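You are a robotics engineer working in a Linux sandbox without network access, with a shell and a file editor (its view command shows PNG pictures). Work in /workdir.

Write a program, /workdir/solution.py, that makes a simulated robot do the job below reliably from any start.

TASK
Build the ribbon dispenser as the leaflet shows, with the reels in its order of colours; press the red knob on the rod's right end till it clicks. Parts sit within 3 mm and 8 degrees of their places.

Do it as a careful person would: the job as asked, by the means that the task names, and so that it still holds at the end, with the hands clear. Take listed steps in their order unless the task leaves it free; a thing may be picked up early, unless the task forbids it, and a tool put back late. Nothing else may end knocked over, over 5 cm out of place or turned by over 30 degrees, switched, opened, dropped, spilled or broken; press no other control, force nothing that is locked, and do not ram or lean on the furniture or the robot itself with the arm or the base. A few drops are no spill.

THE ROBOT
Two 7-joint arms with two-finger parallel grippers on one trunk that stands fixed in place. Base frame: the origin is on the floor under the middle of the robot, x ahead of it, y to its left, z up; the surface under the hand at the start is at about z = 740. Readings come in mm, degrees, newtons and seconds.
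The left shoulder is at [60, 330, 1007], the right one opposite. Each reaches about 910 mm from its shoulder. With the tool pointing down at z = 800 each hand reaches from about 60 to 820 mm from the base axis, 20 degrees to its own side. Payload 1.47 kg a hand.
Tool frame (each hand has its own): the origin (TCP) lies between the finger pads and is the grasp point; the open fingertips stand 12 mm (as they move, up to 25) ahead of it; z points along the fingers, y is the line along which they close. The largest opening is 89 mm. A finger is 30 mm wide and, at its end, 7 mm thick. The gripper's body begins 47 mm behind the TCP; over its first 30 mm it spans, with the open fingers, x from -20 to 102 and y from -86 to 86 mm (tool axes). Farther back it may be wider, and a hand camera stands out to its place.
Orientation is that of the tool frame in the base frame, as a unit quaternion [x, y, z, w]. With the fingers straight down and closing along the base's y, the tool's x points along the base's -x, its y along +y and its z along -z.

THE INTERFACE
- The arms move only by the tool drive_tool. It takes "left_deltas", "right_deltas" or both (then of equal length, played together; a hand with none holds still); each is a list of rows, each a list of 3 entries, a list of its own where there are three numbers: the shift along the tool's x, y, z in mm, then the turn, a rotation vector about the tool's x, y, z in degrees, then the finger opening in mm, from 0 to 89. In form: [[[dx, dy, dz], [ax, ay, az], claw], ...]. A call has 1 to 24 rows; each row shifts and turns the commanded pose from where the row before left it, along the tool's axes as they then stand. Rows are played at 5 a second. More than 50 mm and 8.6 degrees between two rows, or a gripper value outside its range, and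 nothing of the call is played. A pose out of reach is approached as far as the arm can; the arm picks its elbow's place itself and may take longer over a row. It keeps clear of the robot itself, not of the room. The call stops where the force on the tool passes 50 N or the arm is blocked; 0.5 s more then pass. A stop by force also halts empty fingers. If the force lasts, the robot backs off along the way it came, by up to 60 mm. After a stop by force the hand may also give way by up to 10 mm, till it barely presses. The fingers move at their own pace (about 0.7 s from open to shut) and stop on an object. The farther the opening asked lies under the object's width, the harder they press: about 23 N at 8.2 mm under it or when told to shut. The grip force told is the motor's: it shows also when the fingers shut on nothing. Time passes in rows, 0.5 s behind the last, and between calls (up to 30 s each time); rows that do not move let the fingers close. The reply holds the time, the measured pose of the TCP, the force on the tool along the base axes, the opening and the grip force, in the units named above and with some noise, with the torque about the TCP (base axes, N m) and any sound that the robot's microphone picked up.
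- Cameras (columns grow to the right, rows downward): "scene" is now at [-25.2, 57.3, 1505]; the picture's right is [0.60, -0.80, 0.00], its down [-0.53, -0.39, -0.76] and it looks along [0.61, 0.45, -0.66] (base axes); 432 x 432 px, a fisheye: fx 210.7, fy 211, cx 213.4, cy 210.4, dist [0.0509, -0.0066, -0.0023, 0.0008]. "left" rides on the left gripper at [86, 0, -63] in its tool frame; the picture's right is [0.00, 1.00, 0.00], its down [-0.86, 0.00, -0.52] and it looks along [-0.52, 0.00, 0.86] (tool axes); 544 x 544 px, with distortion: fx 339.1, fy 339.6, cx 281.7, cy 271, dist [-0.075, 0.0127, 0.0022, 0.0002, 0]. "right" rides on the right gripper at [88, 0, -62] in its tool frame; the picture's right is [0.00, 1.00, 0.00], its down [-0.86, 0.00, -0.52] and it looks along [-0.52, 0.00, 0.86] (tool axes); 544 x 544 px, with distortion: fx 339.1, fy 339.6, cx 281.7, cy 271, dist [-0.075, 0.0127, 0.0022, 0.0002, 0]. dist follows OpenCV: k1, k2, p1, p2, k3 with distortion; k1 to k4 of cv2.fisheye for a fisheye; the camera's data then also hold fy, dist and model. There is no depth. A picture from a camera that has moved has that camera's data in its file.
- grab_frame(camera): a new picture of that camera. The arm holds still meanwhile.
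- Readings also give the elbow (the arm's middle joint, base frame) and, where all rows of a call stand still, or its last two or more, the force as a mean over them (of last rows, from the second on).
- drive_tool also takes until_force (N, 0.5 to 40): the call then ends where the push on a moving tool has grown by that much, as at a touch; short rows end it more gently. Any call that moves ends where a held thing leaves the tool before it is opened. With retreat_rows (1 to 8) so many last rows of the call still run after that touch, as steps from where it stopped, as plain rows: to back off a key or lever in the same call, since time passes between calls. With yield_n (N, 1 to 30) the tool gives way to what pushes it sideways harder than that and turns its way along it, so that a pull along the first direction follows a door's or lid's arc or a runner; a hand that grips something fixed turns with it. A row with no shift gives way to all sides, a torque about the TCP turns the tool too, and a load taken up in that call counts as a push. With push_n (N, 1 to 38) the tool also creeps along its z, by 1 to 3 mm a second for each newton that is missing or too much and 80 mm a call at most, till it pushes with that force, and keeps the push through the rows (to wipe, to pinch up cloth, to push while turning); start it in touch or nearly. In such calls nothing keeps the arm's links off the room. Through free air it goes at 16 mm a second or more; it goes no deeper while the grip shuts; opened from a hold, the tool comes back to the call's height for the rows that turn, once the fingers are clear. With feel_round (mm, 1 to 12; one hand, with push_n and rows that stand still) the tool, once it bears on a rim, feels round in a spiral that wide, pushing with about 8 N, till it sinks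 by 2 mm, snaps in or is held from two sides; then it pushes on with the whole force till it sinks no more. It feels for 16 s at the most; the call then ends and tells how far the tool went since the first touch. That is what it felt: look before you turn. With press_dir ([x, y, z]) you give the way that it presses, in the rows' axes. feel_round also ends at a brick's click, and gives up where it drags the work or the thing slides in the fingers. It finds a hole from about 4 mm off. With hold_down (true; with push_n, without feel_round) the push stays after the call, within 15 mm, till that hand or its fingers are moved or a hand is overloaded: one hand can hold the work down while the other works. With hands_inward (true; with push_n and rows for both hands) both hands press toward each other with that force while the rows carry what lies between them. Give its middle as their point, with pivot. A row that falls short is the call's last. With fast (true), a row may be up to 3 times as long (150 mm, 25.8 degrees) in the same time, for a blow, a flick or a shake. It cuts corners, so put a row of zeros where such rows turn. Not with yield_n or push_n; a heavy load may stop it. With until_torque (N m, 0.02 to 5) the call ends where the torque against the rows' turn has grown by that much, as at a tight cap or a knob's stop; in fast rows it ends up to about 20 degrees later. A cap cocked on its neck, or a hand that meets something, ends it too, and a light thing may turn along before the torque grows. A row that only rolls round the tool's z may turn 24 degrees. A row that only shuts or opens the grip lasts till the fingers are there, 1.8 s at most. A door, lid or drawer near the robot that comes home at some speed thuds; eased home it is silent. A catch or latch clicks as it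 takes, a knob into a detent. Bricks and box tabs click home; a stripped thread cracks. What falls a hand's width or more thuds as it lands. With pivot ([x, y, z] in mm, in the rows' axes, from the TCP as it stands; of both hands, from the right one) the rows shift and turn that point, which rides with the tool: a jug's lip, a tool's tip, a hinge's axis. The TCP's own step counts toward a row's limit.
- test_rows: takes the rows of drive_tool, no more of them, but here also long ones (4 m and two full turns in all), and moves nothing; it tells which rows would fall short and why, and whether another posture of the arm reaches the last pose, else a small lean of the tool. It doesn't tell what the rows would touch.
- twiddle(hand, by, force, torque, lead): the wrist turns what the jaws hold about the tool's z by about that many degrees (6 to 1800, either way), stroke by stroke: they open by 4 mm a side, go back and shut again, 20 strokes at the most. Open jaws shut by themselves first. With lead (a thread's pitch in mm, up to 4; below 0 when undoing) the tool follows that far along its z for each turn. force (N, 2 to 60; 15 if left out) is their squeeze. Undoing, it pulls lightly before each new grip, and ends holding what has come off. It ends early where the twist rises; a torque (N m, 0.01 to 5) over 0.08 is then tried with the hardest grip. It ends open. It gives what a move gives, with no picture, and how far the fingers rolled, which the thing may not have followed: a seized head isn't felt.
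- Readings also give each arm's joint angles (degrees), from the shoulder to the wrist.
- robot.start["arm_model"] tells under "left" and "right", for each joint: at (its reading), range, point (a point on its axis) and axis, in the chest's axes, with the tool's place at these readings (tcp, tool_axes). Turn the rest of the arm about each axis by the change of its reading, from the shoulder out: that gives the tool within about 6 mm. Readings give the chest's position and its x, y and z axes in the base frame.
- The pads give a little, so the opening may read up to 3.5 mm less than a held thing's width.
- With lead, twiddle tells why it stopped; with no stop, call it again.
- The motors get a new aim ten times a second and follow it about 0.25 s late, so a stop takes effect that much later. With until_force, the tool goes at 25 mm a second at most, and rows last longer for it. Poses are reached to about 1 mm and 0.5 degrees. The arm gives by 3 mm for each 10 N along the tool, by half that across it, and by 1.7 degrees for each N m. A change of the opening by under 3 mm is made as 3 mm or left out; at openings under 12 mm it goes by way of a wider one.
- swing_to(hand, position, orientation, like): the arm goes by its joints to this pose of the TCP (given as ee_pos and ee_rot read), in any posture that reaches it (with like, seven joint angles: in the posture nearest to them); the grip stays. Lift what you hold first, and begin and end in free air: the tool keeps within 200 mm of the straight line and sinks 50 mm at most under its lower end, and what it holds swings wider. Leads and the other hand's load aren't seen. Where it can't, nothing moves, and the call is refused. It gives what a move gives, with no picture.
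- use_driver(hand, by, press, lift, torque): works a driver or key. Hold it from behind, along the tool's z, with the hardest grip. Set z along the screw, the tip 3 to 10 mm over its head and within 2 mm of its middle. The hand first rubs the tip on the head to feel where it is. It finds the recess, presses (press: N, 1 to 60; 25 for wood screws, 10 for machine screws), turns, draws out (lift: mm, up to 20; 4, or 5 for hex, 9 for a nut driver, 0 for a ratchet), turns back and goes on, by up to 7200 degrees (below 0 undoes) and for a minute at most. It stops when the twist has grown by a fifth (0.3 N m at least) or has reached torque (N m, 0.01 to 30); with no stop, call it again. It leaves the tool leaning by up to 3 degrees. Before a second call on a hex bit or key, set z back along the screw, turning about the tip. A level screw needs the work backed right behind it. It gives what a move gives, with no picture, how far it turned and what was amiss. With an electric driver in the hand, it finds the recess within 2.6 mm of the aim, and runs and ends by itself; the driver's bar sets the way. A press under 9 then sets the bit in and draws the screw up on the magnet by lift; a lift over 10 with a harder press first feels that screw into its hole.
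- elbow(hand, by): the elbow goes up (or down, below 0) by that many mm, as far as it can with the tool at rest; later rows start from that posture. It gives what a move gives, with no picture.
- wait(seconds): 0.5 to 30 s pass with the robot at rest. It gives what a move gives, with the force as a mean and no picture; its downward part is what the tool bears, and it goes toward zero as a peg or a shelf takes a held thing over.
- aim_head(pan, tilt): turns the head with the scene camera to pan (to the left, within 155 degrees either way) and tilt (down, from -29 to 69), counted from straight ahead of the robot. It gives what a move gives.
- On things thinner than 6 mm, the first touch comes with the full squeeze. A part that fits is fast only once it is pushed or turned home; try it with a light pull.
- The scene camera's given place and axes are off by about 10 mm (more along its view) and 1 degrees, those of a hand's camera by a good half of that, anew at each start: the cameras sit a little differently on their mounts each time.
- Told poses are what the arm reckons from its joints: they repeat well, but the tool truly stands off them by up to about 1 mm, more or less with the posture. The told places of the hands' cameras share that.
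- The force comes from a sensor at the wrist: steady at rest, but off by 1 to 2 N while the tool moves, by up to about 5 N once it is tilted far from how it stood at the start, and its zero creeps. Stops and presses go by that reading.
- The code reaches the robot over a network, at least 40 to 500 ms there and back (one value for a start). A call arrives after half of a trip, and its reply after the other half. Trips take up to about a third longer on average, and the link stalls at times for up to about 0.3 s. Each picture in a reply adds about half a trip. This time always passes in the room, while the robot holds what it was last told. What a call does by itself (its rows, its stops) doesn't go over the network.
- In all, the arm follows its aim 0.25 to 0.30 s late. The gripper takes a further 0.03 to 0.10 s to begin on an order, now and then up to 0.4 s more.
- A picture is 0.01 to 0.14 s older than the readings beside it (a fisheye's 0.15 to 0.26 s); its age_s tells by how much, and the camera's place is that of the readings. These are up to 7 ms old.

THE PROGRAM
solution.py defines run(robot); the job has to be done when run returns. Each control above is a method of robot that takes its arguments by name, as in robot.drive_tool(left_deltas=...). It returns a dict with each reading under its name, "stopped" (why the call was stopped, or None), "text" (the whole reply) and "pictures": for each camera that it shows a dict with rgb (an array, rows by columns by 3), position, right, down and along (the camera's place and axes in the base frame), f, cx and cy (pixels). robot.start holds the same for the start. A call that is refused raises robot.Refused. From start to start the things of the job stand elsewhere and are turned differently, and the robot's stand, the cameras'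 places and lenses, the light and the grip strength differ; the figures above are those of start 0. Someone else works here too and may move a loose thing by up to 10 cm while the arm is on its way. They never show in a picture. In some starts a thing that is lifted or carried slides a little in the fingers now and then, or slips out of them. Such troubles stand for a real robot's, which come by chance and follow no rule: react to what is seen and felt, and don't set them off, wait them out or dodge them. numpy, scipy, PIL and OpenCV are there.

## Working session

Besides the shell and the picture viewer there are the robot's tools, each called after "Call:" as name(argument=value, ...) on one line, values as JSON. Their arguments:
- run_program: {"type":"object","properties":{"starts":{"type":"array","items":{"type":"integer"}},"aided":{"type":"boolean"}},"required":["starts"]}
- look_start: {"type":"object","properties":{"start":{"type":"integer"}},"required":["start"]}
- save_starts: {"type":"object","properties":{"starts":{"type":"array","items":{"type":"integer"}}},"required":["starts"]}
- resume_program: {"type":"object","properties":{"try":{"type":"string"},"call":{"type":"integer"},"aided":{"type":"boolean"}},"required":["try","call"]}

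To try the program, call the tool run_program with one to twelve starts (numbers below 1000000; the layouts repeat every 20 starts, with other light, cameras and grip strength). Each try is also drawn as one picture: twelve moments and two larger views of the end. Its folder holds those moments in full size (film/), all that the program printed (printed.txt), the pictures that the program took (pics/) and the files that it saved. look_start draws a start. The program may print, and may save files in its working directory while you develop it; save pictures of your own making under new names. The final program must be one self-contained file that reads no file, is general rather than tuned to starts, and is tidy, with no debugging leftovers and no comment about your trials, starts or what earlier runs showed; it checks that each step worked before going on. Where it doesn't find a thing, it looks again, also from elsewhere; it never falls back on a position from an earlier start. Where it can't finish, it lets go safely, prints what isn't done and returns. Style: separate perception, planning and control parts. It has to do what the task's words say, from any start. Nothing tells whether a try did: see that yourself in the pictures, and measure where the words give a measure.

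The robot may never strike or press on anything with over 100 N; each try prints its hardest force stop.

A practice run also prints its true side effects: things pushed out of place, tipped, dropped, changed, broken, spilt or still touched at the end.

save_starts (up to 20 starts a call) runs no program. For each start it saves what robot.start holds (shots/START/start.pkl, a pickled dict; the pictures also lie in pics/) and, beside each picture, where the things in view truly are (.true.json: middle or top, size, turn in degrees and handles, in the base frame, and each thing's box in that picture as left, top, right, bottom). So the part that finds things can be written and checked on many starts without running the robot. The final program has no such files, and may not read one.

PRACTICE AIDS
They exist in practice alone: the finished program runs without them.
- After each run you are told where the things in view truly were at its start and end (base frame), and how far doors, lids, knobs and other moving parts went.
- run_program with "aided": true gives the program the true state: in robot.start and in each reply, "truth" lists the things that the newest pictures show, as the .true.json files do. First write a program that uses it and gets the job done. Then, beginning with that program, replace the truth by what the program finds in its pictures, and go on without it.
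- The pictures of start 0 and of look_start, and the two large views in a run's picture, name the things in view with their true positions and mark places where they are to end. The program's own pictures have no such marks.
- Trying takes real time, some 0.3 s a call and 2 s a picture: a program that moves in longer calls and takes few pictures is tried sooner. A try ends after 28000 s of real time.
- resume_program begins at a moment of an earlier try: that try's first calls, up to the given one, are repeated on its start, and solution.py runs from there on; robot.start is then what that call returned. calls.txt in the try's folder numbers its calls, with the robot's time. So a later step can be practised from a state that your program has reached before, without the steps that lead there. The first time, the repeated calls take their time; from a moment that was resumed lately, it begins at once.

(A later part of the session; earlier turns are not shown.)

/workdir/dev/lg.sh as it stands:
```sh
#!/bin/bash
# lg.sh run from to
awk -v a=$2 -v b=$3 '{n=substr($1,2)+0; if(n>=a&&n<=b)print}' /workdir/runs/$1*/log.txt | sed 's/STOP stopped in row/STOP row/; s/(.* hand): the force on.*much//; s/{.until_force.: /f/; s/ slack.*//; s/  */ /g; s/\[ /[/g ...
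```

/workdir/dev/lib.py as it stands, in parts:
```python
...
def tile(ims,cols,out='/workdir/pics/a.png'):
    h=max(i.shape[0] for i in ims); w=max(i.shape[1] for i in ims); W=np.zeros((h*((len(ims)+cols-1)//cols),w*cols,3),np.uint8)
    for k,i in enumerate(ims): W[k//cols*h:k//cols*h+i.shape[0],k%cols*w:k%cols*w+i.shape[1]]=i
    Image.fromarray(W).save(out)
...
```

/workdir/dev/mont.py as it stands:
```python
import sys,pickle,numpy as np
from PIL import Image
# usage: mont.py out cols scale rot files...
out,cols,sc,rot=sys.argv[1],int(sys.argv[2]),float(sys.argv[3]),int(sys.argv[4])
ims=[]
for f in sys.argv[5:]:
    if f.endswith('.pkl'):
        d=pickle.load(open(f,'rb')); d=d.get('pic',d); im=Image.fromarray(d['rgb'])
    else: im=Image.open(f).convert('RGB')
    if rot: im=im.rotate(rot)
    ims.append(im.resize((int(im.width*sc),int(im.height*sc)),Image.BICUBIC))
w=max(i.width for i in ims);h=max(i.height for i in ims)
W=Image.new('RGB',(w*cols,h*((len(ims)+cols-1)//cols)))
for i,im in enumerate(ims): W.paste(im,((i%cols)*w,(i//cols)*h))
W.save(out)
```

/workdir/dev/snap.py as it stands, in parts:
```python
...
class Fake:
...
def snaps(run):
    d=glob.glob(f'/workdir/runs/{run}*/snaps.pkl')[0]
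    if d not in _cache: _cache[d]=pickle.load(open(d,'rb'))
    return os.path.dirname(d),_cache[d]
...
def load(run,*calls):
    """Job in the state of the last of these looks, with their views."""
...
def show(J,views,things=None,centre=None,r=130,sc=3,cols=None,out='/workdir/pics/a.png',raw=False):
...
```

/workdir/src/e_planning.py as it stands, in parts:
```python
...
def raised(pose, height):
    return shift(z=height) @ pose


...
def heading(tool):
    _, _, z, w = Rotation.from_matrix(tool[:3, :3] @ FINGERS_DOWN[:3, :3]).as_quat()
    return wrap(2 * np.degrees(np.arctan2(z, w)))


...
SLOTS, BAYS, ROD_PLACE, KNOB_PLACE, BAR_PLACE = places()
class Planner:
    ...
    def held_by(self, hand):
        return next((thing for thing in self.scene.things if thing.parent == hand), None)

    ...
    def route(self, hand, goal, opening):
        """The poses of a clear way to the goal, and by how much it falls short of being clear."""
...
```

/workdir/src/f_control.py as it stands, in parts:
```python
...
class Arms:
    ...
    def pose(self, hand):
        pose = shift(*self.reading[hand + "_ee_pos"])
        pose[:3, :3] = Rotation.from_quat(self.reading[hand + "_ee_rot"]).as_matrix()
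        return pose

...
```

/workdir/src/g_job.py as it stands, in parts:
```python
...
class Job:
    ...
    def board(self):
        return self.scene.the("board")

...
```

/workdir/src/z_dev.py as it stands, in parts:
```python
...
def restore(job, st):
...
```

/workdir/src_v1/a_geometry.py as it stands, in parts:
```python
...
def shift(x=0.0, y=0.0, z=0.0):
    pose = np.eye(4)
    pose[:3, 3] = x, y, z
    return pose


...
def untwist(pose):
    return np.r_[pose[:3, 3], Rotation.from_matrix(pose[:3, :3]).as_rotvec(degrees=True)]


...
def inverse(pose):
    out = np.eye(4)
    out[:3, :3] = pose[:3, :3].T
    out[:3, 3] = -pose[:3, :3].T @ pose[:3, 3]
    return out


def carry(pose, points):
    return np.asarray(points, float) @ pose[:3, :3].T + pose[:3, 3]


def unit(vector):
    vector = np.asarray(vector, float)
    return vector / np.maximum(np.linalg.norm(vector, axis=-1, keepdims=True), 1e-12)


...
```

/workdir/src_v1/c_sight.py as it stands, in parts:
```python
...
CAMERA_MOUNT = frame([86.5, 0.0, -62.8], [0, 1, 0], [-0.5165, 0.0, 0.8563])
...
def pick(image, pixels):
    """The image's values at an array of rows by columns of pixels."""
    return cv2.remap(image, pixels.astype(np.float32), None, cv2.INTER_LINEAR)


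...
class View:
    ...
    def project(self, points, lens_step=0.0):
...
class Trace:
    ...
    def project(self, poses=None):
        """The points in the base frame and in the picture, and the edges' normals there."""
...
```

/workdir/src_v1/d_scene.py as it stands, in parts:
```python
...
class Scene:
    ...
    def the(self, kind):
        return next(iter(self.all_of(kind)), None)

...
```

```bash
cd /workdir && dev/lg.sh 011_start6 20 31; dev/lg.sh 011_start5 20 42; dev/lg.sh 011_start5 76 90
```

```text
[20 24] find board True [639.3 25. 740. ] yaw -73.8
[20 24] find reel holder True [561.6 223.1 740. ] yaw -0.3
[20 24] find plate holder True [530.8 -167.9 740. ] yaw 165.1
[20 24] find rod holder True [489.7 49.6 740. ] yaw -81.9
[20 24] == set_board real 58 cpu 19
[20 24] site [614.5 23.1 739.8] yaw -82.0
[22 54] l 35 p [654.7 27. 847.8] e [-0.4 0.9 -0.4 -0. 0.2 -0. ] F [0.3 -0.18 -0.05] w 88.9 
[23 54] follow [23] board True [644.7 23.5 739.8] yaw -73.9 moved [-0.34 0.36 0.07] agree 0.95
[23 54] sees [23] board True [-0.34 0.36 0. 0. -0. 0.07] agree 0.95
[24 57] l 9 p [655.6 26.4 788.3] e [0.3 -0.1 0.3 -0. 0.2 0.1] F [0.2 -0.1 0.1] w 58.0 
[25 57] follow [25] board True [644.9 22.9 739.8] yaw -73.9 moved [0.57 -0.05 0.01] agree 0.86
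[25 57] sees [25] board True [0.57 -0.05 0. 0. -0. 0.01] agree 0.86
[26 58] l 2 f4.0} p [655.8 26.2 781.7] e [0.4 0.2 0.5 -0. 0.2 0.1] F [0.2 0.2 -0.1] w 58.0 
[27 58] follow [27] board True [644.8 23. 739.8] yaw -73.9 moved [-0.08 0.02 0.02] agree 0.86
[27 58] sees [27] board True [-0.08 0.02 0. 0. -0. 0.02] agree 0.86
[28 60] l 2 f4.0} p [656.1 25.6 778.8] e [0.7 -0.5 0.6 0.2 -0.3 0.1] F [0.2 0. -0.3] w 58.0 
[29 62] l 3 p [656. 25.6 778.8] e [0.1 -0.1 0.2 -0. -0. -0.2] F [-0.35 0.22 1.59] w 43.9 
[30 64] SLIPPED left [655. 25. 786.] stopped in row 9 (left hand): the held thing left the tool; the commanded pose is now the measured one
[30 64] end real 88 cpu 23
[20 28] find board True [491. 68. 740.] yaw 84.3
[20 28] find reel holder True [452.1 216.1 740. ] yaw 175.2
[20 28] find plate holder True [455.2 -161.8 740. ] yaw 173.7
[20 28] find rod holder True [343.2 7.9 740. ] yaw -79.6
[20 28] == set_board real 61 cpu 19
[20 28] site [496.2 68.2 739.9] yaw -90.0
[21 51] l 9 p [485.9 69.3 848.6] e [0.7 0. 0.3 0.1 0.1 -0.1] F [0.38 -0.05 -0.08] w 88.9 
[22 51] follow [22] board True [496.4 68.5 739.9] yaw 84.3 moved [0.29 -0.23 -0.05] agree 0.95
[22 51] sees [22] board True [0.29 -0.23 0. -0. -0. -0.05] agree 0.95
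[23 55] l 9 p [485.8 69.1 787.8] e [0.3 -0.5 -0.3 0.1 0.1 -0.1] F [0. -0.4 0.5] w 58.0 
[24 55] follow [24] board True [496.5 68. 739.9] yaw 84.3 moved [-0.47 -0.16 0.03] agree 0.91
[24 55] sees [24] board True [-0.47 -0.16 0. -0. -0. 0.03] agree 0.91
[25 56] l 2 f4.0} p [485.8 68.8 781.2] e [0.2 -0.3 -0.1 0.1 0.2 -0.1] F [0.1 0.1 0.4] w 58.0 
[26 56] follow [26] board True [496.5 67.8 739.9] yaw 84.3 moved [-0.2 -0. -0.01] agree 0.87
[26 56] sees [26] board True [-0.2 -0. 0. -0. 0. -0.01] agree 0.87
[27 58] l 2 f4.0} p [485.9 69. 778.2] e [0.3 0.1 -0.1 0.1 -0.3 -0.1] F [0.2 -0.4 0.3] w 58.0 
[28 60] l 3 p [485.7 68.9 778.3] e [-0.1 -0.1 0.1 0. -0.1 -0. ] F [0.2 -0.21 0.34] w 43.9 
[29 63] l 10 p [485.6 69.3 786.1] e [-0.1 0.4 -0.2 -0.1 -0. -0. ] F [0.29 0.12 -1.48] w 43.9 
[30 66] l 10 p [485.3 69.1 799.8] e [-0.3 -0.1 -0.4 -0. -0. -0. ] F [0.15 0.55 -1.48] w 43.9 
[32 74] l 26 p [507.6 68.4 797.4] e [0.4 0.2 -0.9 -0.1 -0.1 0.4] F [-0.13 0.14 -1.48] w 43.9 
[33 76] l 7 f4} p [507.3 67.4 778.3] e [0.1 -0.8 4. 0. -0.2 0. ] F [0.7 0.5 0.3] w 43.9 STOP row 7 
[34 78] l 3 p [507.2 67.4 778.3] e [-0.1 -0.2 0. 0. -0. -0.1] F [0.16 0.39 -0.24] w 58.5 
[35 80] l 6 p [506.8 67.7 828.3] e [-0.4 0.1 0. 0. -0. 0.1] F [-0.1 -0.1 -0.2] w 58.5 
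[36 82] l 4 p [507.5 68. 878.1] e [0.3 -0.2 -0.2 0. -0.2 -0.1] F [0.21 0.13 0.34] w 88.4 
[37 82] follow [37] board True [496.1 67.5 739.9] yaw -90.0 moved [0.73 -0.11 0.01] agree 0.96
[37 82] == lower_in cheek real 107 cpu 22
[37 82] grasp right cheek cost 0.0 way [0. 0. 0.] hold [0. 0. -90.]
[38 86] r 12 p [400.3 -158. 868.6] e [-0.9 0.1 0.1 -0.2 0. 0. ] F [0.15 0.19 0.09] w 88.9 
[39 86] follow [39] plate holder True [458.4 -164.2 739.9] yaw 173.7 moved [-0.09 -0.39 -0.01] agree 0.79
[39 86] sees [39] cheek True [-0.52 -0.09 0.02 -0.01 -0.18 0.32] agree 0.86
[40 88] r 6 p [401.3 -158.2 829.5] e [-0.2 -0.2 0.7 0. 0. 0.5] F [0.1 0.1 0.2] w 23.7 
[41 88] follow [41] plate holder True [458.6 -164.5 739.9] yaw 173.5 moved [-0.29 0.23 -0.18] agree 0.77
[41 88] sees [41] cheek True [-0.53 0.05 -0.03 0.02 -0.21 0.32] agree 0.86
[42 91] r 4 f4.0} p [401.9 -157.3 801.9] e [0. 0.6 0.3 0.2 -0. -0.3] F [0.2 0.1 0.2] w 23.7 
[76 148] r 4 f4.0} p [514.9 -170.4 801.7] e [-0.3 -0.5 0.1 -0.1 -0.1 -0.1] F [0.1 0.2 0.3] w 23.7 
[77 148] follow [77] plate holder True [458.7 -163.7 739.9] yaw 173.6 moved [-0.05 0.08 -0.03] agree 0.74
[77 148] sees [77] cheek True [0.41 0.02 -0.02 -0.05 -0.03 0.13] agree 0.70
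[78 150] r 2 f4.0} p [515.1 -169.7 798.3] e [-0. 0.3 -0.3 0.1 -0.2 0.2] F [0.1 0.3 0.3] w 23.7 
[79 152] r 3 p [515.1 -169.9 798.5] e [-0. -0.1 0.1 0.1 0.4 0.1] F [0.13 0.15 0.29] w 6.0 
[80 154] r 10 p [516. -169.9 806.2] e [0.9 -0. -0.3 -0.1 0.2 0. ] F [0.68 0.28 0.03] w 6.0 
[81 157] r 10 p [516.1 -169.8 820.4] e [0.4 0.1 0.1 0.1 -0. 0. ] F [0.15 0.06 0.07] w 6.0 
[81 157] route right short inf
[82 160] l 10 p [370.5 420.7 980.3] e [0.5 0.7 0.4 0. 0.1 0.2] F [0.2 0. -0.2] w 88.4 
[83 165] SLIPPED right [505. 146. 843.] stopped in row 18 (right hand): the held thing left the tool; the commanded pose is now the measured one
[83 165] end real 224 cpu 27
```

```bash
cd /workdir && export OMP_NUM_THREADS=1 && cat > /tmp/v.py <<'E'
exec(open('/workdir/dev/snap.py').read())
J,views=load('011_start4',373,374,383,397)
k=J.scene.the('knob')
show(J,views,centre=k.pose(views[0].tools)[:3,3],r=110,sc=2,cols=4,raw=True)
E
python3 /tmp/v.py; ls runs/011_start5/film; python3 dev/mont.py pics/b.png 3 0.7 0 $(ls runs/011_start5/film/*.png | tail -3)
```

```text
00_0s.png
01_12s.png
02_25s.png
03_56s.png
04_73s.png
05_86s.png
06_91s.png
07_105s.png
08_118s.png
09_132s.png
10_152s.png
11_165s.png
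```

View /workdir/pics/a.png

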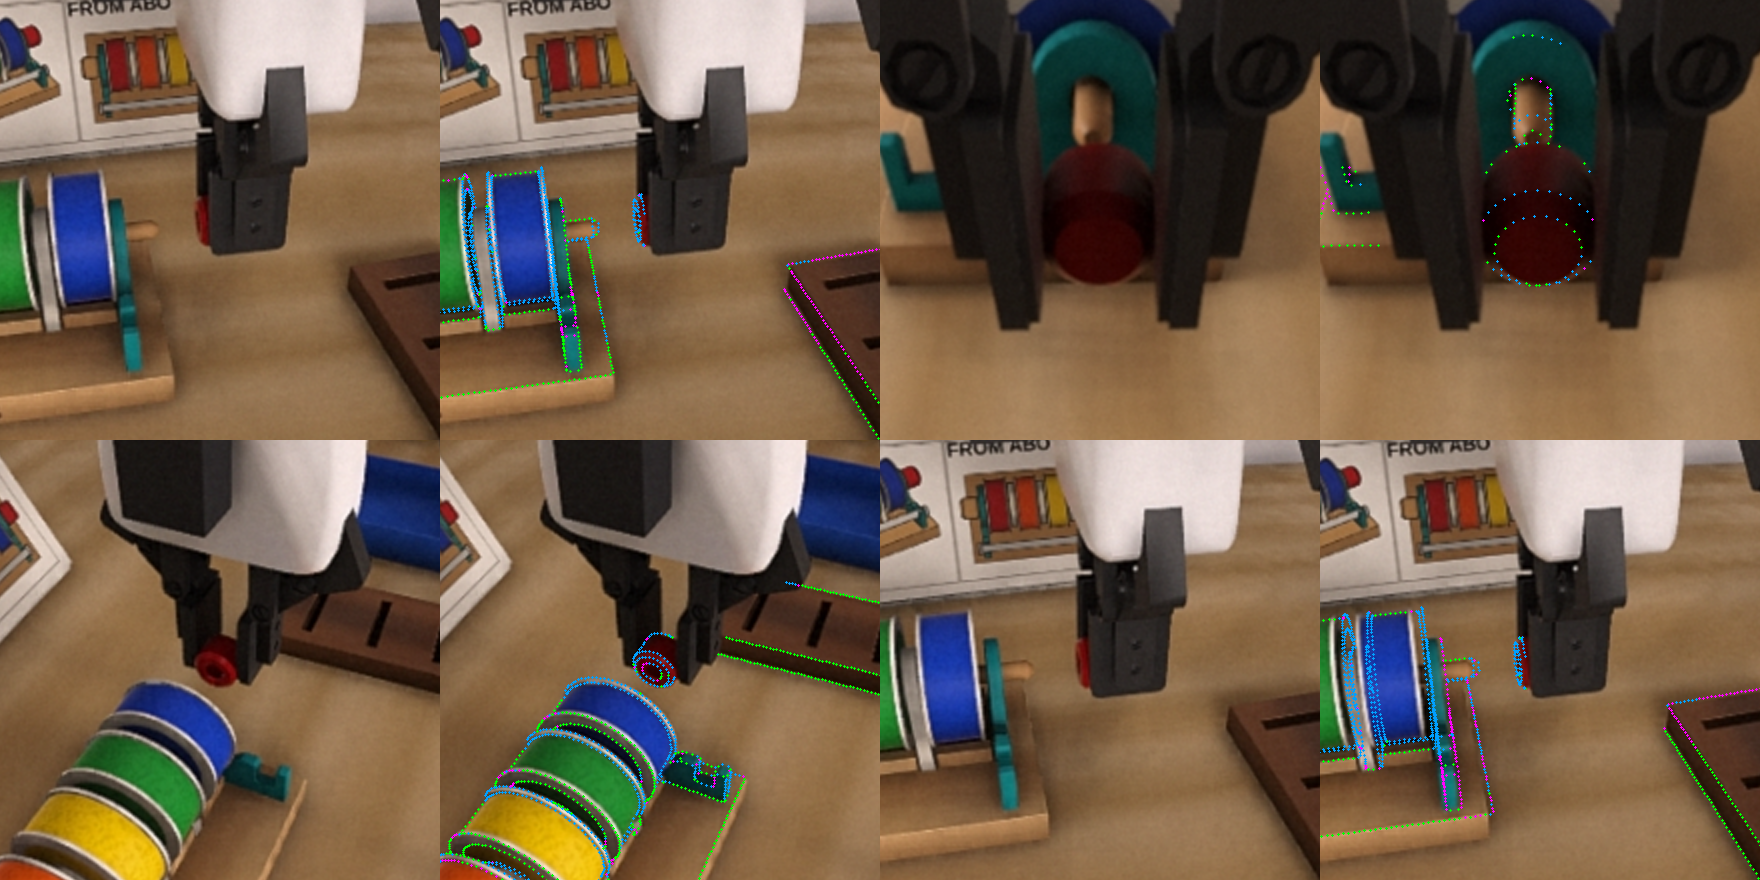

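View /workdir/runs/011_start5/film.png

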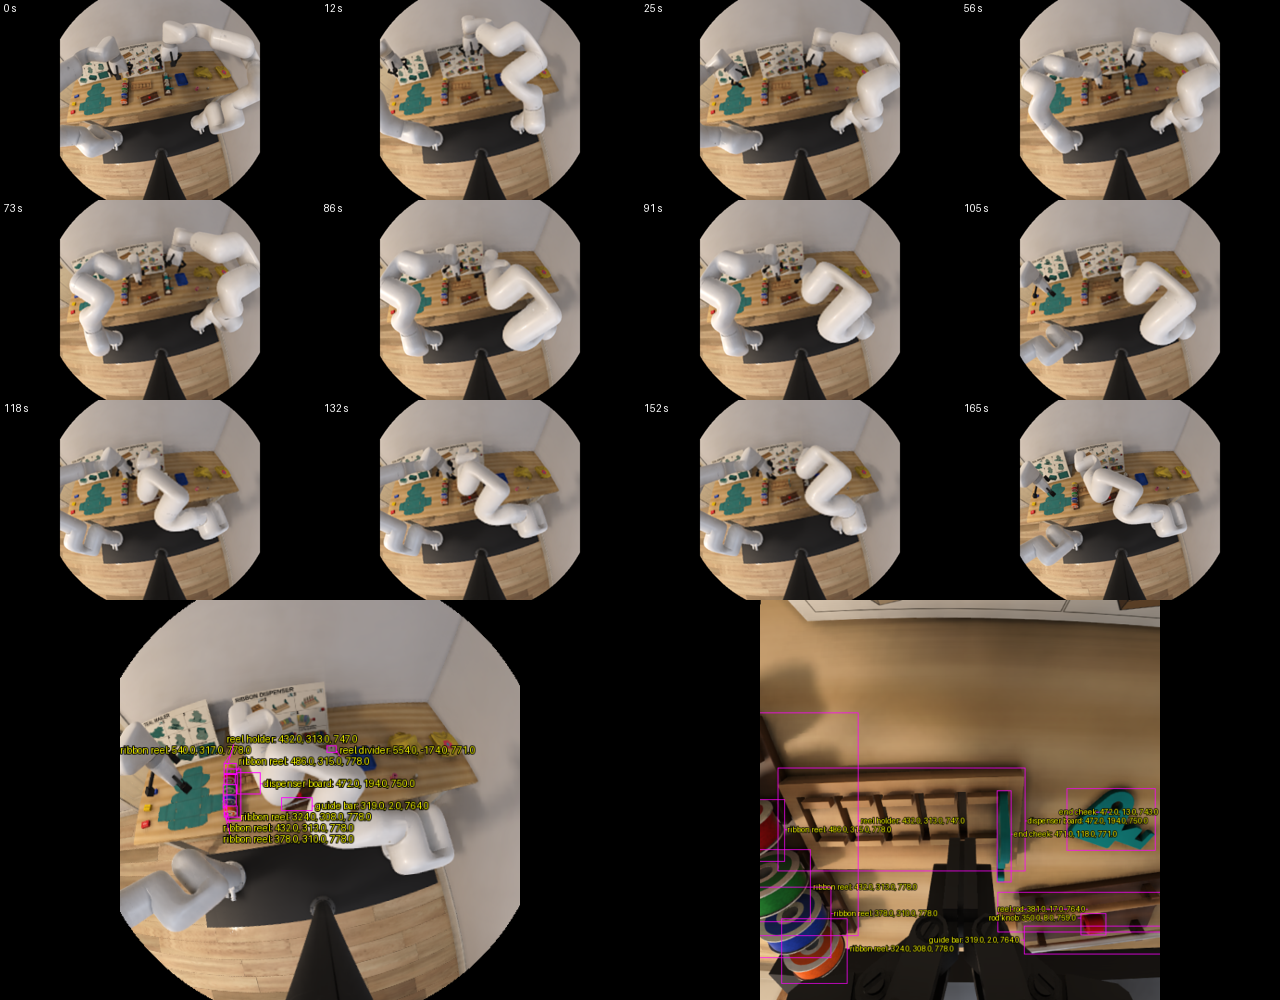

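```bash
cd /workdir && export OMP_NUM_THREADS=1 && dev/lg.sh 011_start5 49 76 | grep -v sees | cut -c1-130; cat > /tmp/v.py <<'E'
exec(open('/workdir/dev/snap.py').read())
d,D=snaps('011_start5'); st=D['marks'][83][1]
J=Job(Fake(st['reading'])); restore(J,st)
for t in J.scene.things:
    if t.kind in('cheek','board'): print(t.kind,t.parent if isinstance(t.parent,str) else t.parent.kind,untwist(t.link.pose))
c=J.planner.held_by('right'); s2=D['snaps'][-1]['state']
J.arms.aim['right']=raised(s2['aim']['right'],19); J.arms.reading=dict(s2['reading'],right_gripper_width=6.0)
goal=J.board.pose()@shift(0,0,46)@SLOTS[0]@inverse(c.link.pose)
poses,short=J.planner.route('right',goal,0)
print(short,len(poses)); 
for p in poses: print(p[:3,3].round(),round(heading(p)))
E
python3 /tmp/v.py
```

```text
[49 105] l 11 p [370. 419.7 981. ] e [0. -0.3 1.1 -0.2 0.2 0.2] F [0.5 0.2 -0.2] w 88.4 
[50 108] r 13 p [507. -10.5 844.1] e [-0.1 -0.5 -0.5 0.1 0.1 -0.2] F [0.21 0.22 0.09] w 6.0 
[51 112] l 11 p [494.2 98. 925.8] e [0.8 0.1 0.5 0.1 -0. -0.2] F [0.99 -0.41 -0.09] w 88.4 
[53 112] follow [52, 53] board True [496. 66.9 739.9] yaw -89.9 moved [0.56 -0.02 0.1 ] agree 0.93
[53 112] gauge [52, 53] cheek True [-0.01 0.32 0.5 0.23 -0. 0.03] agree 0.85 0.44
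[54 115] r 7 f5} p [506.7 -10.5 817.3] e [-0.4 0.7 -0.1 0.1 0.5 -0.1] F [0.1 -0.1 0.4] w 6.0 
[55 116] r 3 f5} p [506.4 -11.1 809.9] e [-0.7 0.1 0. -0.4 -0.2 -0.1] F [-0.1 0.1 0.1] w 6.0 
[56 118] r 2 p [507.4 -11.6 809.8] e [0.3 -0.4 -0.1 0.2 -0.1 -0.1] F [0. -0.1 0.1] w 6.0 
[57 119] r 2 p [507.4 -11.5 809.4] e [0.3 -0.3 -0.5 0.2 -0.1 -0.1] F [0. 0. 0.3] w 6.0 
[58 120] r 2 p [506.6 -10.3 810.2] e [-0.5 0.9 0.3 -0.4 -0.1 0.5] F [0.2 -0.2 0.3] w 6.0 
[59 122] r 2 p [507.6 -11.4 809.5] e [0.5 -0.2 -0.4 0.2 -0.2 0. ] F [0. 0.2 0. ] w 6.0 
[60 123] r 7 f4.0} p [507.5 -11.2 806.3] e [0.1 0.1 12.2 0.1 -0.1 -0.1] F [-0.2 0.2 0.8] w 6.0 STOP row 3 (right hand): the force 
[61 124] r 3 p [506.7 -11.3 826.4] e [-0.8 -0.1 0.1 0. 0.1 -0. ] F [0. 0.1 0. ] w 6.0 
[62 126] r 3 p [507.3 -10.4 843.1] e [0.2 0.2 -0. -0.5 0.3 -0.1] F [0.01 0.11 0.25] w 6.0 
[63 128] l 3 p [492.5 97.4 925.7] e [-0.8 0. 0.4 0.2 -0. -0.1] F [0.24 0.28 0.23] w 88.4 
[65 128] follow [64, 65] board True [495.8 66.8 739.9] yaw -89.9 moved [0.1 -0.23 0. ] agree 0.93
[65 128] gauge [64, 65] cheek True [0.16 2.97 -10.7 6.13 0.32 -0.23] agree 0.84 0.58
[66 131] r 4 f5} p [510.5 -10.9 829. ] e [0.1 -0.2 0.1 -0.1 0.1 0.1] F [0. 0.5 0.2] w 6.0 
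[67 132] r 3 f5} p [510.4 -10.8 820.9] e [-0. -0.1 -0.5 -0.1 0.1 0.1] F [0. 0.2 0.2] w 6.0 
[68 134] r 7 f4.0} p [511. -10.7 809.8] e [0.6 0.1 4.3 -0. 0. 0. ] F [0.2 0.3 0.6] w 6.0 STOP row 6 (right hand): the force on the
[69 136] r 3 p [511. -10.7 809.8] e [0.2 0. -0. -0. 0. 0. ] F [0.06 0.25 0.38] w 17.9 
[70 138] r 6 p [516. -10.7 859.5] e [-0.1 -0.4 -0. -0. 0. 0. ] F [0.1 0.2 0.2] w 17.9 
[71 138] follow [71] board True [495.7 67.6 739.9] yaw -89.9 moved [-0.77 -0.14 -0. ] agree 0.93
[71 138] == lower_in cheek real 187 cpu 26
[71 138] grasp right cheek cost 0.0 way [0. 0. 0.] hold [0. 0. -90.]
[72 143] r 14 p [516.6 -169.5 868.1] e [-0.2 0.6 -0.6 0.1 0.3 -0.2] F [0.28 0.15 0.27] w 88.9 
[73 143] follow [73] plate holder True [458.9 -163.5 739.9] yaw 173.7 moved [-0.31 -0.68 0.11] agree 0.81
[74 146] r 6 p [515.4 -169.6 827.9] e [-0.4 0.1 -0.9 0.3 -0.1 -0. ] F [0.1 0.2 0.3] w 23.7 
[75 146] follow [75] plate holder True [458.6 -163.7 739.9] yaw 173.6 moved [0.22 0.16 -0.1 ] agree 0.80
[76 148] r 4 f4.0} p [514.9 -170.4 801.7] e [-0.3 -0.5 0.1 -0.1 -0.1 -0.1] F [0.1 0.2 0.3] w 23.7 
board table [495.68  67.6    0.    -0.    -0.   -89.88]
cheek right [   0.      0.     54.68 -127.28 -127.28    0.  ]
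cheek board [77.53 11.47  4.27 -0.29  0.57 -0.01]
0.0 17
[ 515. -170.  842.] -96
[ 515. -170.  863.] -96
[ 515. -170.  863.] -96
[ 514. -142.  863.] -104
[ 513. -113.  863.] -111
[513. -84. 863.] -119
[512. -56. 863.] -127
[511. -27. 863.] -134
[510.   2. 863.] -142
[510.  30. 863.] -149
[509.  59. 863.] -157
[508.  88. 863.] -165
[507. 116. 863.] -172
[507. 145. 863.] -180
[507. 145. 863.] -180
[507. 145. 845.] -180
[507. 145. 845.] -180
```

```bash
cd /workdir && dev/lg.sh 011_start4 408 490 | grep "f12\|f20\|f32\|l 9 \|r 13\|l 5 f2\|gauge" | cut -c1-125; grep -c . runs/011_start4/calls.txt; grep -m1 "f.*12}\|: 12}" runs/011_start4/log.txt | cut -c1-400;  python3 - <<'E'
import pickle
d=pickle.load(open('/workdir/runs/011_start4/snaps.pkl','rb'))
print(d['marks'][485][1]['reading']['text'])
for s in d['snaps']:
    if s['call'] in (355,384,398,415,432):
        print(s['call'],[(t['name'],t['centre']) for t in s['truth'] if t['name'] in('reel rod','rod knob','dispenser board')])
E
n=$(grep "== thread_rod" runs/011_start7/log.txt | sed 's/^\[\([0-9]*\).*/\1/'); dev/lg.sh 011_start7 $((n+12)) 402 | cut -c1-130
```

```text
[408 781] r 19 f12} p [487.2 42.3 802.3] e [1.2 -11.9 -0.8 -0.3 0.3 0.3] F [-0.1 -1.4 -0.2] w 21.6 STOP row 17 (right hand): 
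[409 783] r 7 f20} p [487.7 46.7 802.5] e [1.7 -7.5 -0.6 -0.2 0.6 0.3] F [-1.1 -11.7 3.1] w 21.6 STOP the hand bears on somet
[410 784] r 2 f32} p [487.8 46.8 802.5] e [1.8 -7.4 -0.6 -0.1 0.5 0.3] F [-1.08 -11.71 2.93] w 21.6 STOP the hand bears on so
[411 788] r 13 p [485.1 10.3 802.7] e [-0.9 0.1 -0.4 -0. -0.2 -0.1] F [-0.2 -0.1 0.2] w 21.6 
[412 790] l 9 p [486.9 268.4 844.1] e [0.1 4.4 -0.3 0.4 -0.1 -0.3] F [0.8 -1.1 0.1] w 0.0 STOP the pose is out of reach
[418 809] gauge [417, 418] knob True [-0.67 0.05 0.21 0. 1.57 0.2 ] agree 0.23 0.58
[423 833] l 5 f2} p [486.8 254.3 794.6] e [0.3 0.1 0.2 -0. -0. -0.1] F [1. -1.3 -0.3] w 0.0 
[427 840] r 19 f12} p [487.4 46.3 803.3] e [0.3 -10.4 -0.1 -0.6 0.6 0.3] F [-0.7 -1.8 -0.4] w 21.6 STOP row 18 (right hand): 
[428 842] r 7 f20} p [489.2 50.2 803. ] e [2.1 -6.5 -0.4 -0. 0.5 0.2] F [-0.8 -10.2 1.2] w 21.6 STOP the hand bears on someth
[429 843] r 2 f32} p [489.3 50.3 803. ] e [2.2 -6.4 -0.4 -0. 0.5 0.2] F [-0.62 -10.08 1.23] w 21.6 STOP the hand bears on som
[430 846] r 13 p [487.7 12.6 804.6] e [0.4 -0.1 1.2 0.1 -0.2 -0.1] F [-0.3 -0.1 -0.1] w 21.6 
[437 867] gauge [436, 437] knob True [-0.33 0.07 0.4 -0. 1.94 0.17] agree 0.19 0.59
[446 899] r 19 f12} p [487.2 48.1 802.8] e [0.8 -11.5 -0.4 -0.3 0.1 0.3] F [-0.5 -1.1 0.2] w 21.6 STOP row 17 (right hand): t
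[447 901] r 7 f20} p [487.7 52.6 803.2] e [1.3 -7. -0. -0.3 0.6 0.2] F [-1. -11.5 1.8] w 21.6 STOP the hand bears on somethin
[448 902] r 2 f32} p [487.8 52.7 803.1] e [1.4 -6.9 -0.1 -0.1 0.6 0.2] F [-0.71 -11.21 1.62] w 21.6 STOP the hand bears on so
[449 906] r 13 p [486.2 15.6 804.3] e [-0.5 -0. 1.1 -0. -0.1 -0.3] F [-0.1 -0.2 -0.3] w 21.6 
[450 908] l 9 p [486.5 273.4 844.5] e [-0.1 4.6 0.1 0.1 0.2 -0.4] F [0.8 -1.6 -0.3] w 0.0 STOP the pose is out of reach
[456 925] gauge [455, 456] knob True [-0.31 0.07 0.42 -0. 1.98 0.07] agree 0.18 0.57
[463 953] r 19 f12} p [489.6 51.2 803.1] e [1.8 -11. -1. -0.2 0.6 0.3] F [-0.5 -1.3 0.3] w 21.6 STOP row 19 (right hand): the
[464 955] r 7 f20} p [490.5 55.1 803.3] e [2.7 -7.1 -0.8 -0. 1.1 0.4] F [-0.7 -11. 1.7] w 21.6 STOP the hand bears on somethi
[465 956] r 2 f32} p [490.5 55.2 803.2] e [2.7 -7. -0.9 -0. 1.1 0.4] F [-0.54 -10.81 1.56] w 21.6 STOP the hand bears on some
[466 960] r 13 p [488.9 17.4 804.8] e [0.7 -0.8 0.7 -0.1 0.2 0.2] F [-0.4 -0.3 -0.2] w 21.6 
[467 963] l 9 p [486.6 277.2 844.4] e [-0.3 5.9 -0. 0.2 0.3 -0.3] F [0.9 -1.8 -0.3] w 0.0 STOP the pose is out of reach
[473 981] gauge [472, 473] knob True [-0.26 0.07 0.45 -0. 1.9 0.09] agree 0.18 0.56
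[481 1010] r 19 f12} p [489.4 53. 802.2] e [0.9 -11.4 0.5 -0.1 0.3 0.1] F [-0.3 -2.1 0.5] w 21.6 STOP row 18 (right hand): th
[482 1012] r 7 f20} p [489.5 57. 802.2] e [1. -7.4 0.5 0.1 0.7 0.6] F [-2. -13.7 5.2] w 21.6 STOP the hand bears on something
[483 1013] r 2 f32} p [489.6 57.2 802.2] e [1.1 -7.2 0.5 0.1 0.7 0.6] F [-1.62 -13.3 5.19] w 21.6 STOP the hand bears on some
[484 1017] r 13 p [488.4 20. 802.3] e [-0.6 -0.4 0.6 0.1 -0.1 -0. ] F [-0.4 -0.1 -0.1] w 21.6 
[485 1019] l 9 p [487.1 278.5 845. ] e [-0.3 5.1 0.6 -0. 0.3 -0.5] F [0.8 -1.5 -0.1] w 0.0 STOP the pose is out of reach
485
[388 721]   r 23 {'until_force': 12} p [487.1  40.2 802.5] e [  0.6 -11.4  -0.5  -0.2   0.3   0.5] F [-1.1 -1.1  0.4] w 22.1 STOP stopped in row 21 (right hand): the force on the tool changed by as mu
t: 1019.1
left_ee_pos: [487.1, 278.5, 845.0]
left_ee_rot: [0.7, 0.715, 0.002, -0.002]
left_force: [0.8, -1.5, -0.1]
left_moment: [0.22, 0.11, 0.0]
left_gripper_width: 0.0
left_finger_force: 22.9
left_joint angles: [32.7, 3.6, -25.7, 135.1, 1.7, 41.7, 97.0]
left_elbow: [128.0, 314.1, 1295.9]
right_ee_pos: [488.2, 20.2, 802.2]
right_ee_rot: [0.711, -0.703, 0.012, 0.01]
right_force: [-0.7, -0.3, -0.4]
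right_moment: [0.06, -0.1, -0.02]
right_gripper_width: 21.6
right_finger_force: 27.9
right_joint angles: [21.3, 30.2, 20.5, 106.6, -16.0, 47.0, 139.9]
right_elbow: [230.2, -243.9, 1236.1]
left joints allow a turn about the tool's z of: [270.0, -80.0]
chest position: [-0.1, -0.0, 1007.0]
chest axes: [[1.0, 0.0, 0.0], [0.0, 1.0, 0.0], [0.0, 0.0, 1.0]]
head pan, tilt: [17.5, 62.7]
355 [('dispenser board', [475.0, 137.0, 750.0]), ('reel rod', [486.0, 139.0, 784.0]), ('rod knob', [281.0, 113.0, 759.0])]
384 [('dispenser board', [475.0, 137.0, 750.0]), ('reel rod', [486.0, 139.0, 784.0]), ('rod knob', [486.0, 17.0, 784.0])]
398 [('dispenser board', [475.0, 139.0, 750.0]), ('reel rod', [487.0, 142.0, 784.0]), ('rod knob', [485.0, 16.0, 784.0])]
[373 714] r 8 p [374. 126.7 916.1] e [0.5 0.6 0.6 0.1 -0.1 -0. ] F [1.37 0.01 -1.06] w 88.7 
[375 714] follow [374, 375] board True [471.5 -12.3 739.8] yaw -89.7 moved [-0.1 -0.01 0.05] agree 0.73
[375 714] gauge [374, 375] rod True [2.2 -0.11 -0.89 0. -0.26 -0.06] agree 0.45 0.67
[376 717] l 2 p [482.1 268. 802. ] e [0.7 -0.1 0.9 0. -0.1 -0.1] F [0.4 0.3 -0.2] w 21.6 
[377 718] l 2 p [480.6 268.4 800.4] e [-0.8 0.3 -0.7 0.1 -0.2 -0.1] F [0.7 0.4 -0.2] w 21.6 
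[378 720] r 6 p [351.4 -13. 888.7] e [-0.6 -0.4 -0.8 -0.1 -0.1 -0.2] F [0.64 -0.24 -0.67] w 88.7 
[380 720] follow [380] board True [471.2 -12.1 739.8] yaw -89.6 moved [0.03 -0.28 0.16] agree 0.69
[381 723] l 4 f4.0} p [482.1 250.5 801.3] e [0.7 -0.6 0.2 0. -0.1 -0. ] F [0.2 0.8 0.6] w 21.6 
[382 723] follow [382] board True [471.5 -12.3 739.8] yaw -89.7 moved [0.14 0.25 -0.12] agree 0.61
[383 726] l 7 f4.0} p [481.6 220.4 801.2] e [0. 0.3 0.1 -0.1 0.3 -0. ] F [0.4 0.2 -0.4] w 21.6 
[384 726] follow [384] board True [471.7 -12.4 739.8] yaw -89.7 moved [0.12 0.17 -0.01] agree 0.67
[385 728] l 7 f4.0} p [481.5 189.1 800.8] e [-0.2 0. -0.3 0. -0.1 -0. ] F [0.4 0.4 -0.2] w 21.6 
[386 728] follow [386] board True [471.8 -12.4 739.8] yaw -89.7 moved [-0. 0.14 -0. ] agree 0.67
[387 731] l 7 f4.0} p [481.1 158. 801.5] e [-0.7 -0.1 0.4 0. -0.1 -0. ] F [0.3 -0.1 -0.5] w 21.6 
[388 731] follow [388] board True [471.9 -12.4 739.8] yaw -89.7 moved [-0. 0.04 0.01] agree 0.66
[389 734] l 7 f4.0} p [482. 126.7 801.4] e [0. -0.4 0.3 0. -0.1 -0. ] F [0.2 0.3 -0.9] w 21.6 
[390 734] follow [390] board True [471.8 -12.4 739.8] yaw -89.7 moved [0.05 -0.1 -0.04] agree 0.68
[391 737] l 7 f4.0} p [481.8 96.1 800.8] e [-0.3 0. -0.3 0. -0.1 -0. ] F [-0.2 0.5 -0.6] w 21.6 
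[392 737] follow [392] board True [471.6 -12.5 739.8] yaw -89.7 moved [0.06 -0.12 0.01] agree 0.67
[393 740] l 5 f3} p [481.8 86.6 801.1] e [-0.3 -0.5 -0. -0. 0.4 0.2] F [0. 0.2 -0.3] w 21.6 
[394 741] l 3 p [481.7 86.7 801.1] e [-0.2 -0. -0. -0. 0.1 0. ] F [0.21 0.04 -0.42] w 36.4 
[395 743] l 6 p [481.9 86.4 851.3] e [0.1 0.2 0.2 -0.1 0.1 0. ] F [0.4 0.3 0.1] w 36.4 
[396 743] follow [396] board True [471.8 -12.4 739.8] yaw -89.8 moved [-0.07 0.2 -0.01] agree 0.66
[396 743] sees [396] rod False [-1.55 0.04 -0.02 0. 0.08 -0.03] agree 0.38
[397 746] r 5 p [337. 13.3 1003.5] e [0. 0.4 0.1 -0.1 0.4 0.2] F [0.34 -0.1 -0.29] w 88.7 
[398 746] follow [398] board True [471.6 -12.7 739.8] yaw -89.7 moved [0.26 -0.26 0.03] agree 0.68
[398 746] sees [398] rod False [-0.57 0.3 0.28 -0. -0.05 0.06] agree 0.30
[401 763] r 54 p [442. -52.6 952.4] e [1.5 0.4 -0. -0.1 0.1 0.1] F [1. 0.48 -0.97] w 88.7 
[402 763] follow [402] board True [470.9 -13.1 739.8] yaw -89.3 moved [0.4 -0.71 0.45] agree 0.68
[402 763] sees [402] rod False [-0.87 0.23 0.08 -0. -0.05 0.11] agree 0.32
[402 763] end real 1043 cpu 88
```

```bash
cd /workdir && cat > solution.py <<'E'
import numpy as np
KNOWN=('t:','left','right','chest','head pan')
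def pr(n,r):
    print(n,'t',r['t'],'L',r['left_ee_pos'],r['left_force'],'R',r['right_ee_pos'],r['right_force'],r['right_gripper_width'],r['stopped'],[l for l in r['text'].split('\n') if not l.startswith(KNOWN) and not l.startswith('stopped')])
def run(robot):
    Z=[[0,0,0],[0,0,0],0]
    pr('start',robot.start)
    r=robot.drive_tool(right_deltas=[[[2,0,0],[0,0,0],0]]*0+[[[2,0,0],[0,0,0],0]]*20,until_force=5); pr('touch',r)
    for f in (8,12,16,20,25,30,36):
        r=robot.drive_tool(left_deltas=[Z]*10,right_deltas=[Z]*10,push_n=f,hands_inward=True,pivot=[100,0,0]); pr('in%d'%f,r)
        if 'click' in r['text'].lower(): break
    r=robot.wait(seconds=1); pr('wait',r)
    r=robot.drive_tool(right_deltas=[[[0,0,0],[0,0,0],36]]*3); pr('open',r)
    r=robot.drive_tool(right_deltas=[[[0,0,-15],[0,0,0],36]]*4); pr('up',r)
    r=robot.drive_tool(left_deltas=[[[4,0,0],[0,0,0],0]]*3+[[[0,0,-15],[0,0,0],0]]*4); pr('left',r)
    robot.grab_frame(camera='right');robot.grab_frame(camera='left')
E
python3 - <<'E'
exec(open('/workdir/dev/lib.py').read())
print(Rotation.from_quat([0.711, -0.703, 0.012, 0.01]).as_matrix(),Rotation.from_quat([0.7, 0.715, 0.002, -0.002]).as_matrix())
E
sed -i 's/\[\[\[2,0,0\],\[0,0,0\],0\]\]\*0+\[\[\[2,0,0\]/[[[-2,0,0]/; s/pivot=\[100/pivot=[-100/' solution.py; grep -n "touch\|pivot" solution.py
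```

```text
[[ 0.01 -1.    0.  ]
 [-1.   -0.01 -0.03]
 [ 0.03 -0.   -1.  ]] [[-0.02  1.   -0.  ]
 [ 1.    0.02  0.01]
 [ 0.01  0.   -1.  ]]
8:    r=robot.drive_tool(right_deltas=[[[-2,0,0],[0,0,0],0]]*20,until_force=5); pr('touch',r)
10:        r=robot.drive_tool(left_deltas=[Z]*10,right_deltas=[Z]*10,push_n=f,hands_inward=True,pivot=[-100,0,0]); pr('in%d'%f,r)
```

Call:
resume_program(try="011_start4", call=387, aided=true)

```text
start 4: the program ran to its end; ended at 746 s after 14 calls; force stops 0; side effects: ribbon upright is still touched; ribbon rod is still touched; ribbon knob is still touched; ribbon board does not stay where it was left; picture: runs/012_start4/film.png
truly, at the start (base frame, mm): dispenser board middle [490.0, 156.0, 750.0], turned -28.0 degrees; end cheek middle [316.0, -102.0, 771.0], turned 3.0 degrees; reel divider middle [277.0, -90.0, 771.0], turned 3.0 degrees; reel divider middle [353.0, -85.0, 771.0], turned 3.0 degrees; reel divider middle [391.0, -83.0, 771.0], turned 3.0 degrees; reel divider middle [466.0, -79.0, 771.0], turned 3.0 degrees; end cheek middle [429.0, -96.0, 771.0], turned 3.0 degrees; ribbon reel middle [479.0, 335.0, 778.0], turned -17.0 degrees; ribbon reel middle [325.0, 384.0, 778.0], turned 163.0 degrees; ribbon reel middle [531.0, 319.0, 778.0], turned 162.0 degrees; ribbon reel middle [428.0, 351.0, 778.0], turned 163.0 degrees; ribbon reel middle [376.0, 368.0, 778.0], turned 163.0 degrees; reel rod middle [311.0, 121.0, 764.0], turned -170.0 degrees; guide bar middle [248.0, 107.0, 764.0], turned -170.0 degrees; rod knob middle [280.0, 113.0, 759.0], turned -170.0 degrees; upright holder middle [372.0, -84.0, 747.0], turned 3.0 degrees
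truly, at the end (base frame, mm): dispenser board middle [475.0, 142.0, 804.0], turned -94.0 degrees; end cheek middle [467.0, 68.0, 824.0], turned -94.0 degrees; end cheek middle [475.0, 215.0, 828.0], turned -94.0 degrees; ribbon reel middle [488.0, 196.0, 841.0], turned 130.0 degrees; ribbon reel middle [487.0, 168.0, 839.0], turned 69.0 degrees; ribbon reel middle [485.0, 140.0, 838.0], turned 74.0 degrees; ribbon reel middle [484.0, 111.0, 837.0], turned -142.0 degrees; ribbon reel middle [482.0, 83.0, 836.0], turned -113.0 degrees; reel rod middle [486.0, 137.0, 839.0], turned 164.0 degrees; guide bar middle [249.0, 107.0, 764.0], turned -170.0 degrees; rod knob middle [482.0, 43.0, 835.0], turned 11.0 degrees; reel holder middle [428.0, 352.0, 747.0], turned -18.0 degrees; upright holder middle [371.0, -82.0, 747.0], turned 3.0 degrees; rod holder middle [280.0, 113.0, 752.0], turned -80.0 degrees; dispenser leaflet middle [724.0, 145.0, 873.0], turned -88.0 degrees; sewing tray middle [432.0, -210.0, 754.0], turned 0.0 degrees
truly, parts that move: teal mailer right inner wall turns from 90 (shut) to 0 (open) degrees: -0 at the start, -0 to -0 on the way, -0 at the end
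start t 716.6 L [486.5, 249.8, 794.5] [0.7, -0.6, 0.1] R [485.8, 8.4, 803.1] [-0.4, 0.1, 0.0] 21.6 None []
touch t 720.7 L [486.5, 251.8, 794.4] [0.6, 0.3, -0.2] R [486.9, 37.4, 802.2] [-0.7, -0.9, 0.3] 21.6 stopped in row 17 (right hand): the force on the tool changed by as much as was asked; the commanded pose now lies on the row's line, as far along as the tool got []
in8 t 723.3 L [486.8, 251.5, 794.5] [0.9, 7.3, 0.4] R [487.0, 37.5, 802.0] [-1.3, -8.4, 2.3] 21.6 None []
in12 t 726.0 L [487.2, 251.5, 794.4] [0.3, 11.4, 1.2] R [487.3, 37.6, 801.8] [-2.5, -11.9, 4.2] 21.6 None []
in16 t 728.6 L [487.3, 250.8, 794.4] [-0.1, 15.6, 1.8] R [488.2, 39.4, 801.3] [-3.4, -15.8, 4.8] 21.6 None []
in20 t 731.3 L [487.7, 249.4, 794.9] [-0.2, 21.2, 2.5] R [488.4, 41.1, 800.9] [-4.9, -20.0, 6.9] 21.6 None ['heard: snap']
in25 t 733.9 L [487.5, 247.2, 794.8] [0.6, 24.8, 3.1] R [489.0, 42.5, 799.9] [-4.6, -22.8, 6.0] 21.6 None []
in30 t 736.5 L [487.7, 245.7, 794.7] [0.8, 29.9, 3.4] R [489.6, 45.0, 799.2] [-6.0, -29.6, 8.4] 21.6 None []
in36 t 739.2 L [487.7, 244.7, 795.1] [0.2, 36.5, 5.2] R [490.0, 46.1, 798.7] [-6.4, -34.6, 9.2] 21.6 None []
wait t 740.8 L [488.0, 244.5, 795.3] [0.5, 36.5, 5.3] R [490.2, 46.0, 798.7] [-6.7, -36.5, 10.2] 21.6 None []
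open t 742.2 L [488.7, 243.2, 796.2] [0.4, 34.3, 7.0] R [494.4, 45.8, 797.9] [0.4, -31.1, 3.7] 35.6 None []
up t 743.7 L [488.2, 241.5, 792.8] [3.9, 31.1, -2.2] R [490.7, 50.1, 858.5] [-3.2, -28.9, 5.5] 36.3 None []
left t 745.7 L [488.0, 247.7, 853.7] [3.3, 23.1, -0.7] R [488.9, 51.9, 853.8] [-2.3, -23.7, -2.6] 36.1 None []
```

```bash
cd /workdir && export OMP_NUM_THREADS=1 && cat > /tmp/v.py <<'E'
exec(open('/workdir/dev/snap.py').read())
ims=[]
for run,n in (('011_start4',373),('010_start1',336),('011_start7',402)):
    J,views=load(run,n); v=views[0]
    lf=min(J.scene.leaflets,key=lambda p:abs(p[1,3]-J.board.pose()[1,3]))
    x,y=np.meshgrid(np.arange(55.,225.,0.2),np.arange(95.,5.,-0.2))
    ims.append(pick(v.rgb,v.project(carry(lf,np.dstack([x,y,np.zeros(x.shape)])))))
tile(ims,2)
E
python3 /tmp/v.py
```

```text
(no output)
```

View /workdir/pics/a.png

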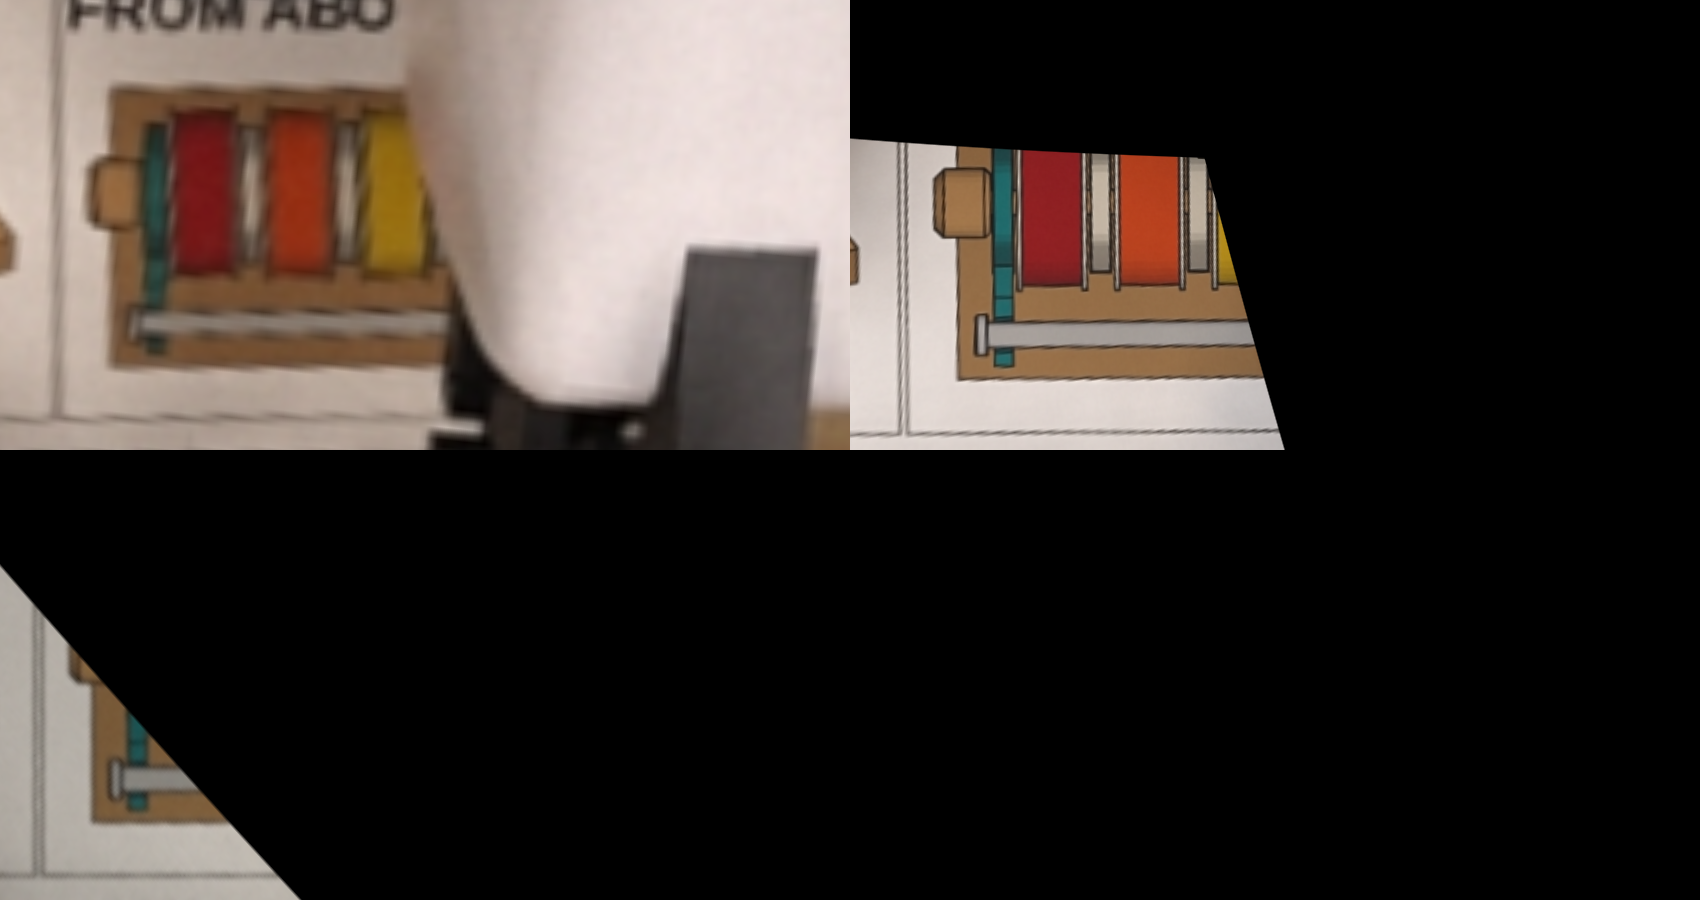

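```bash
cd /workdir && export OMP_NUM_THREADS=1 && cat > /tmp/v.py <<'E'
exec(open('/workdir/dev/snap.py').read())
best=[]
for run in ('011_start4','010_start1','011_start7','010_start0','010_start3'):
    d,D=snaps(run)
    for s in D['snaps'][11:]:
        st=s['state']; b=st['things'][0][2][0]; lf=min(st['leaflets'],key=lambda p:abs(p[1,3]-b[1,3]))
        for v in s['views']:
            cam=v['tools'][v['hand']][0]@CAMERA_MOUNT; p=carry(inverse(cam)@lf,[185,52,0])
            if p[2]>0 and max(abs(p[:2]/p[2]))<0.62: best.append((np.linalg.norm(p)/abs(unit(p)@(inverse(cam)@lf)[:3,2]),run,v['n']))
ims=[]
for _,run,n in sorted(best)[:4]:
    J,views=load(run,n); v=views[0]
    lf=min(J.scene.leaflets,key=lambda p:abs(p[1,3]-J.board.pose()[1,3]))
    x,y=np.meshgrid(np.arange(130.,215.,0.125),np.arange(80.,20.,-0.125))
    ims.append(pick(v.rgb,v.project(carry(lf,np.dstack([x,y,np.zeros(x.shape)])))))
tile(ims,2)
E
python3 /tmp/v.py
```

```text
(no output)
```

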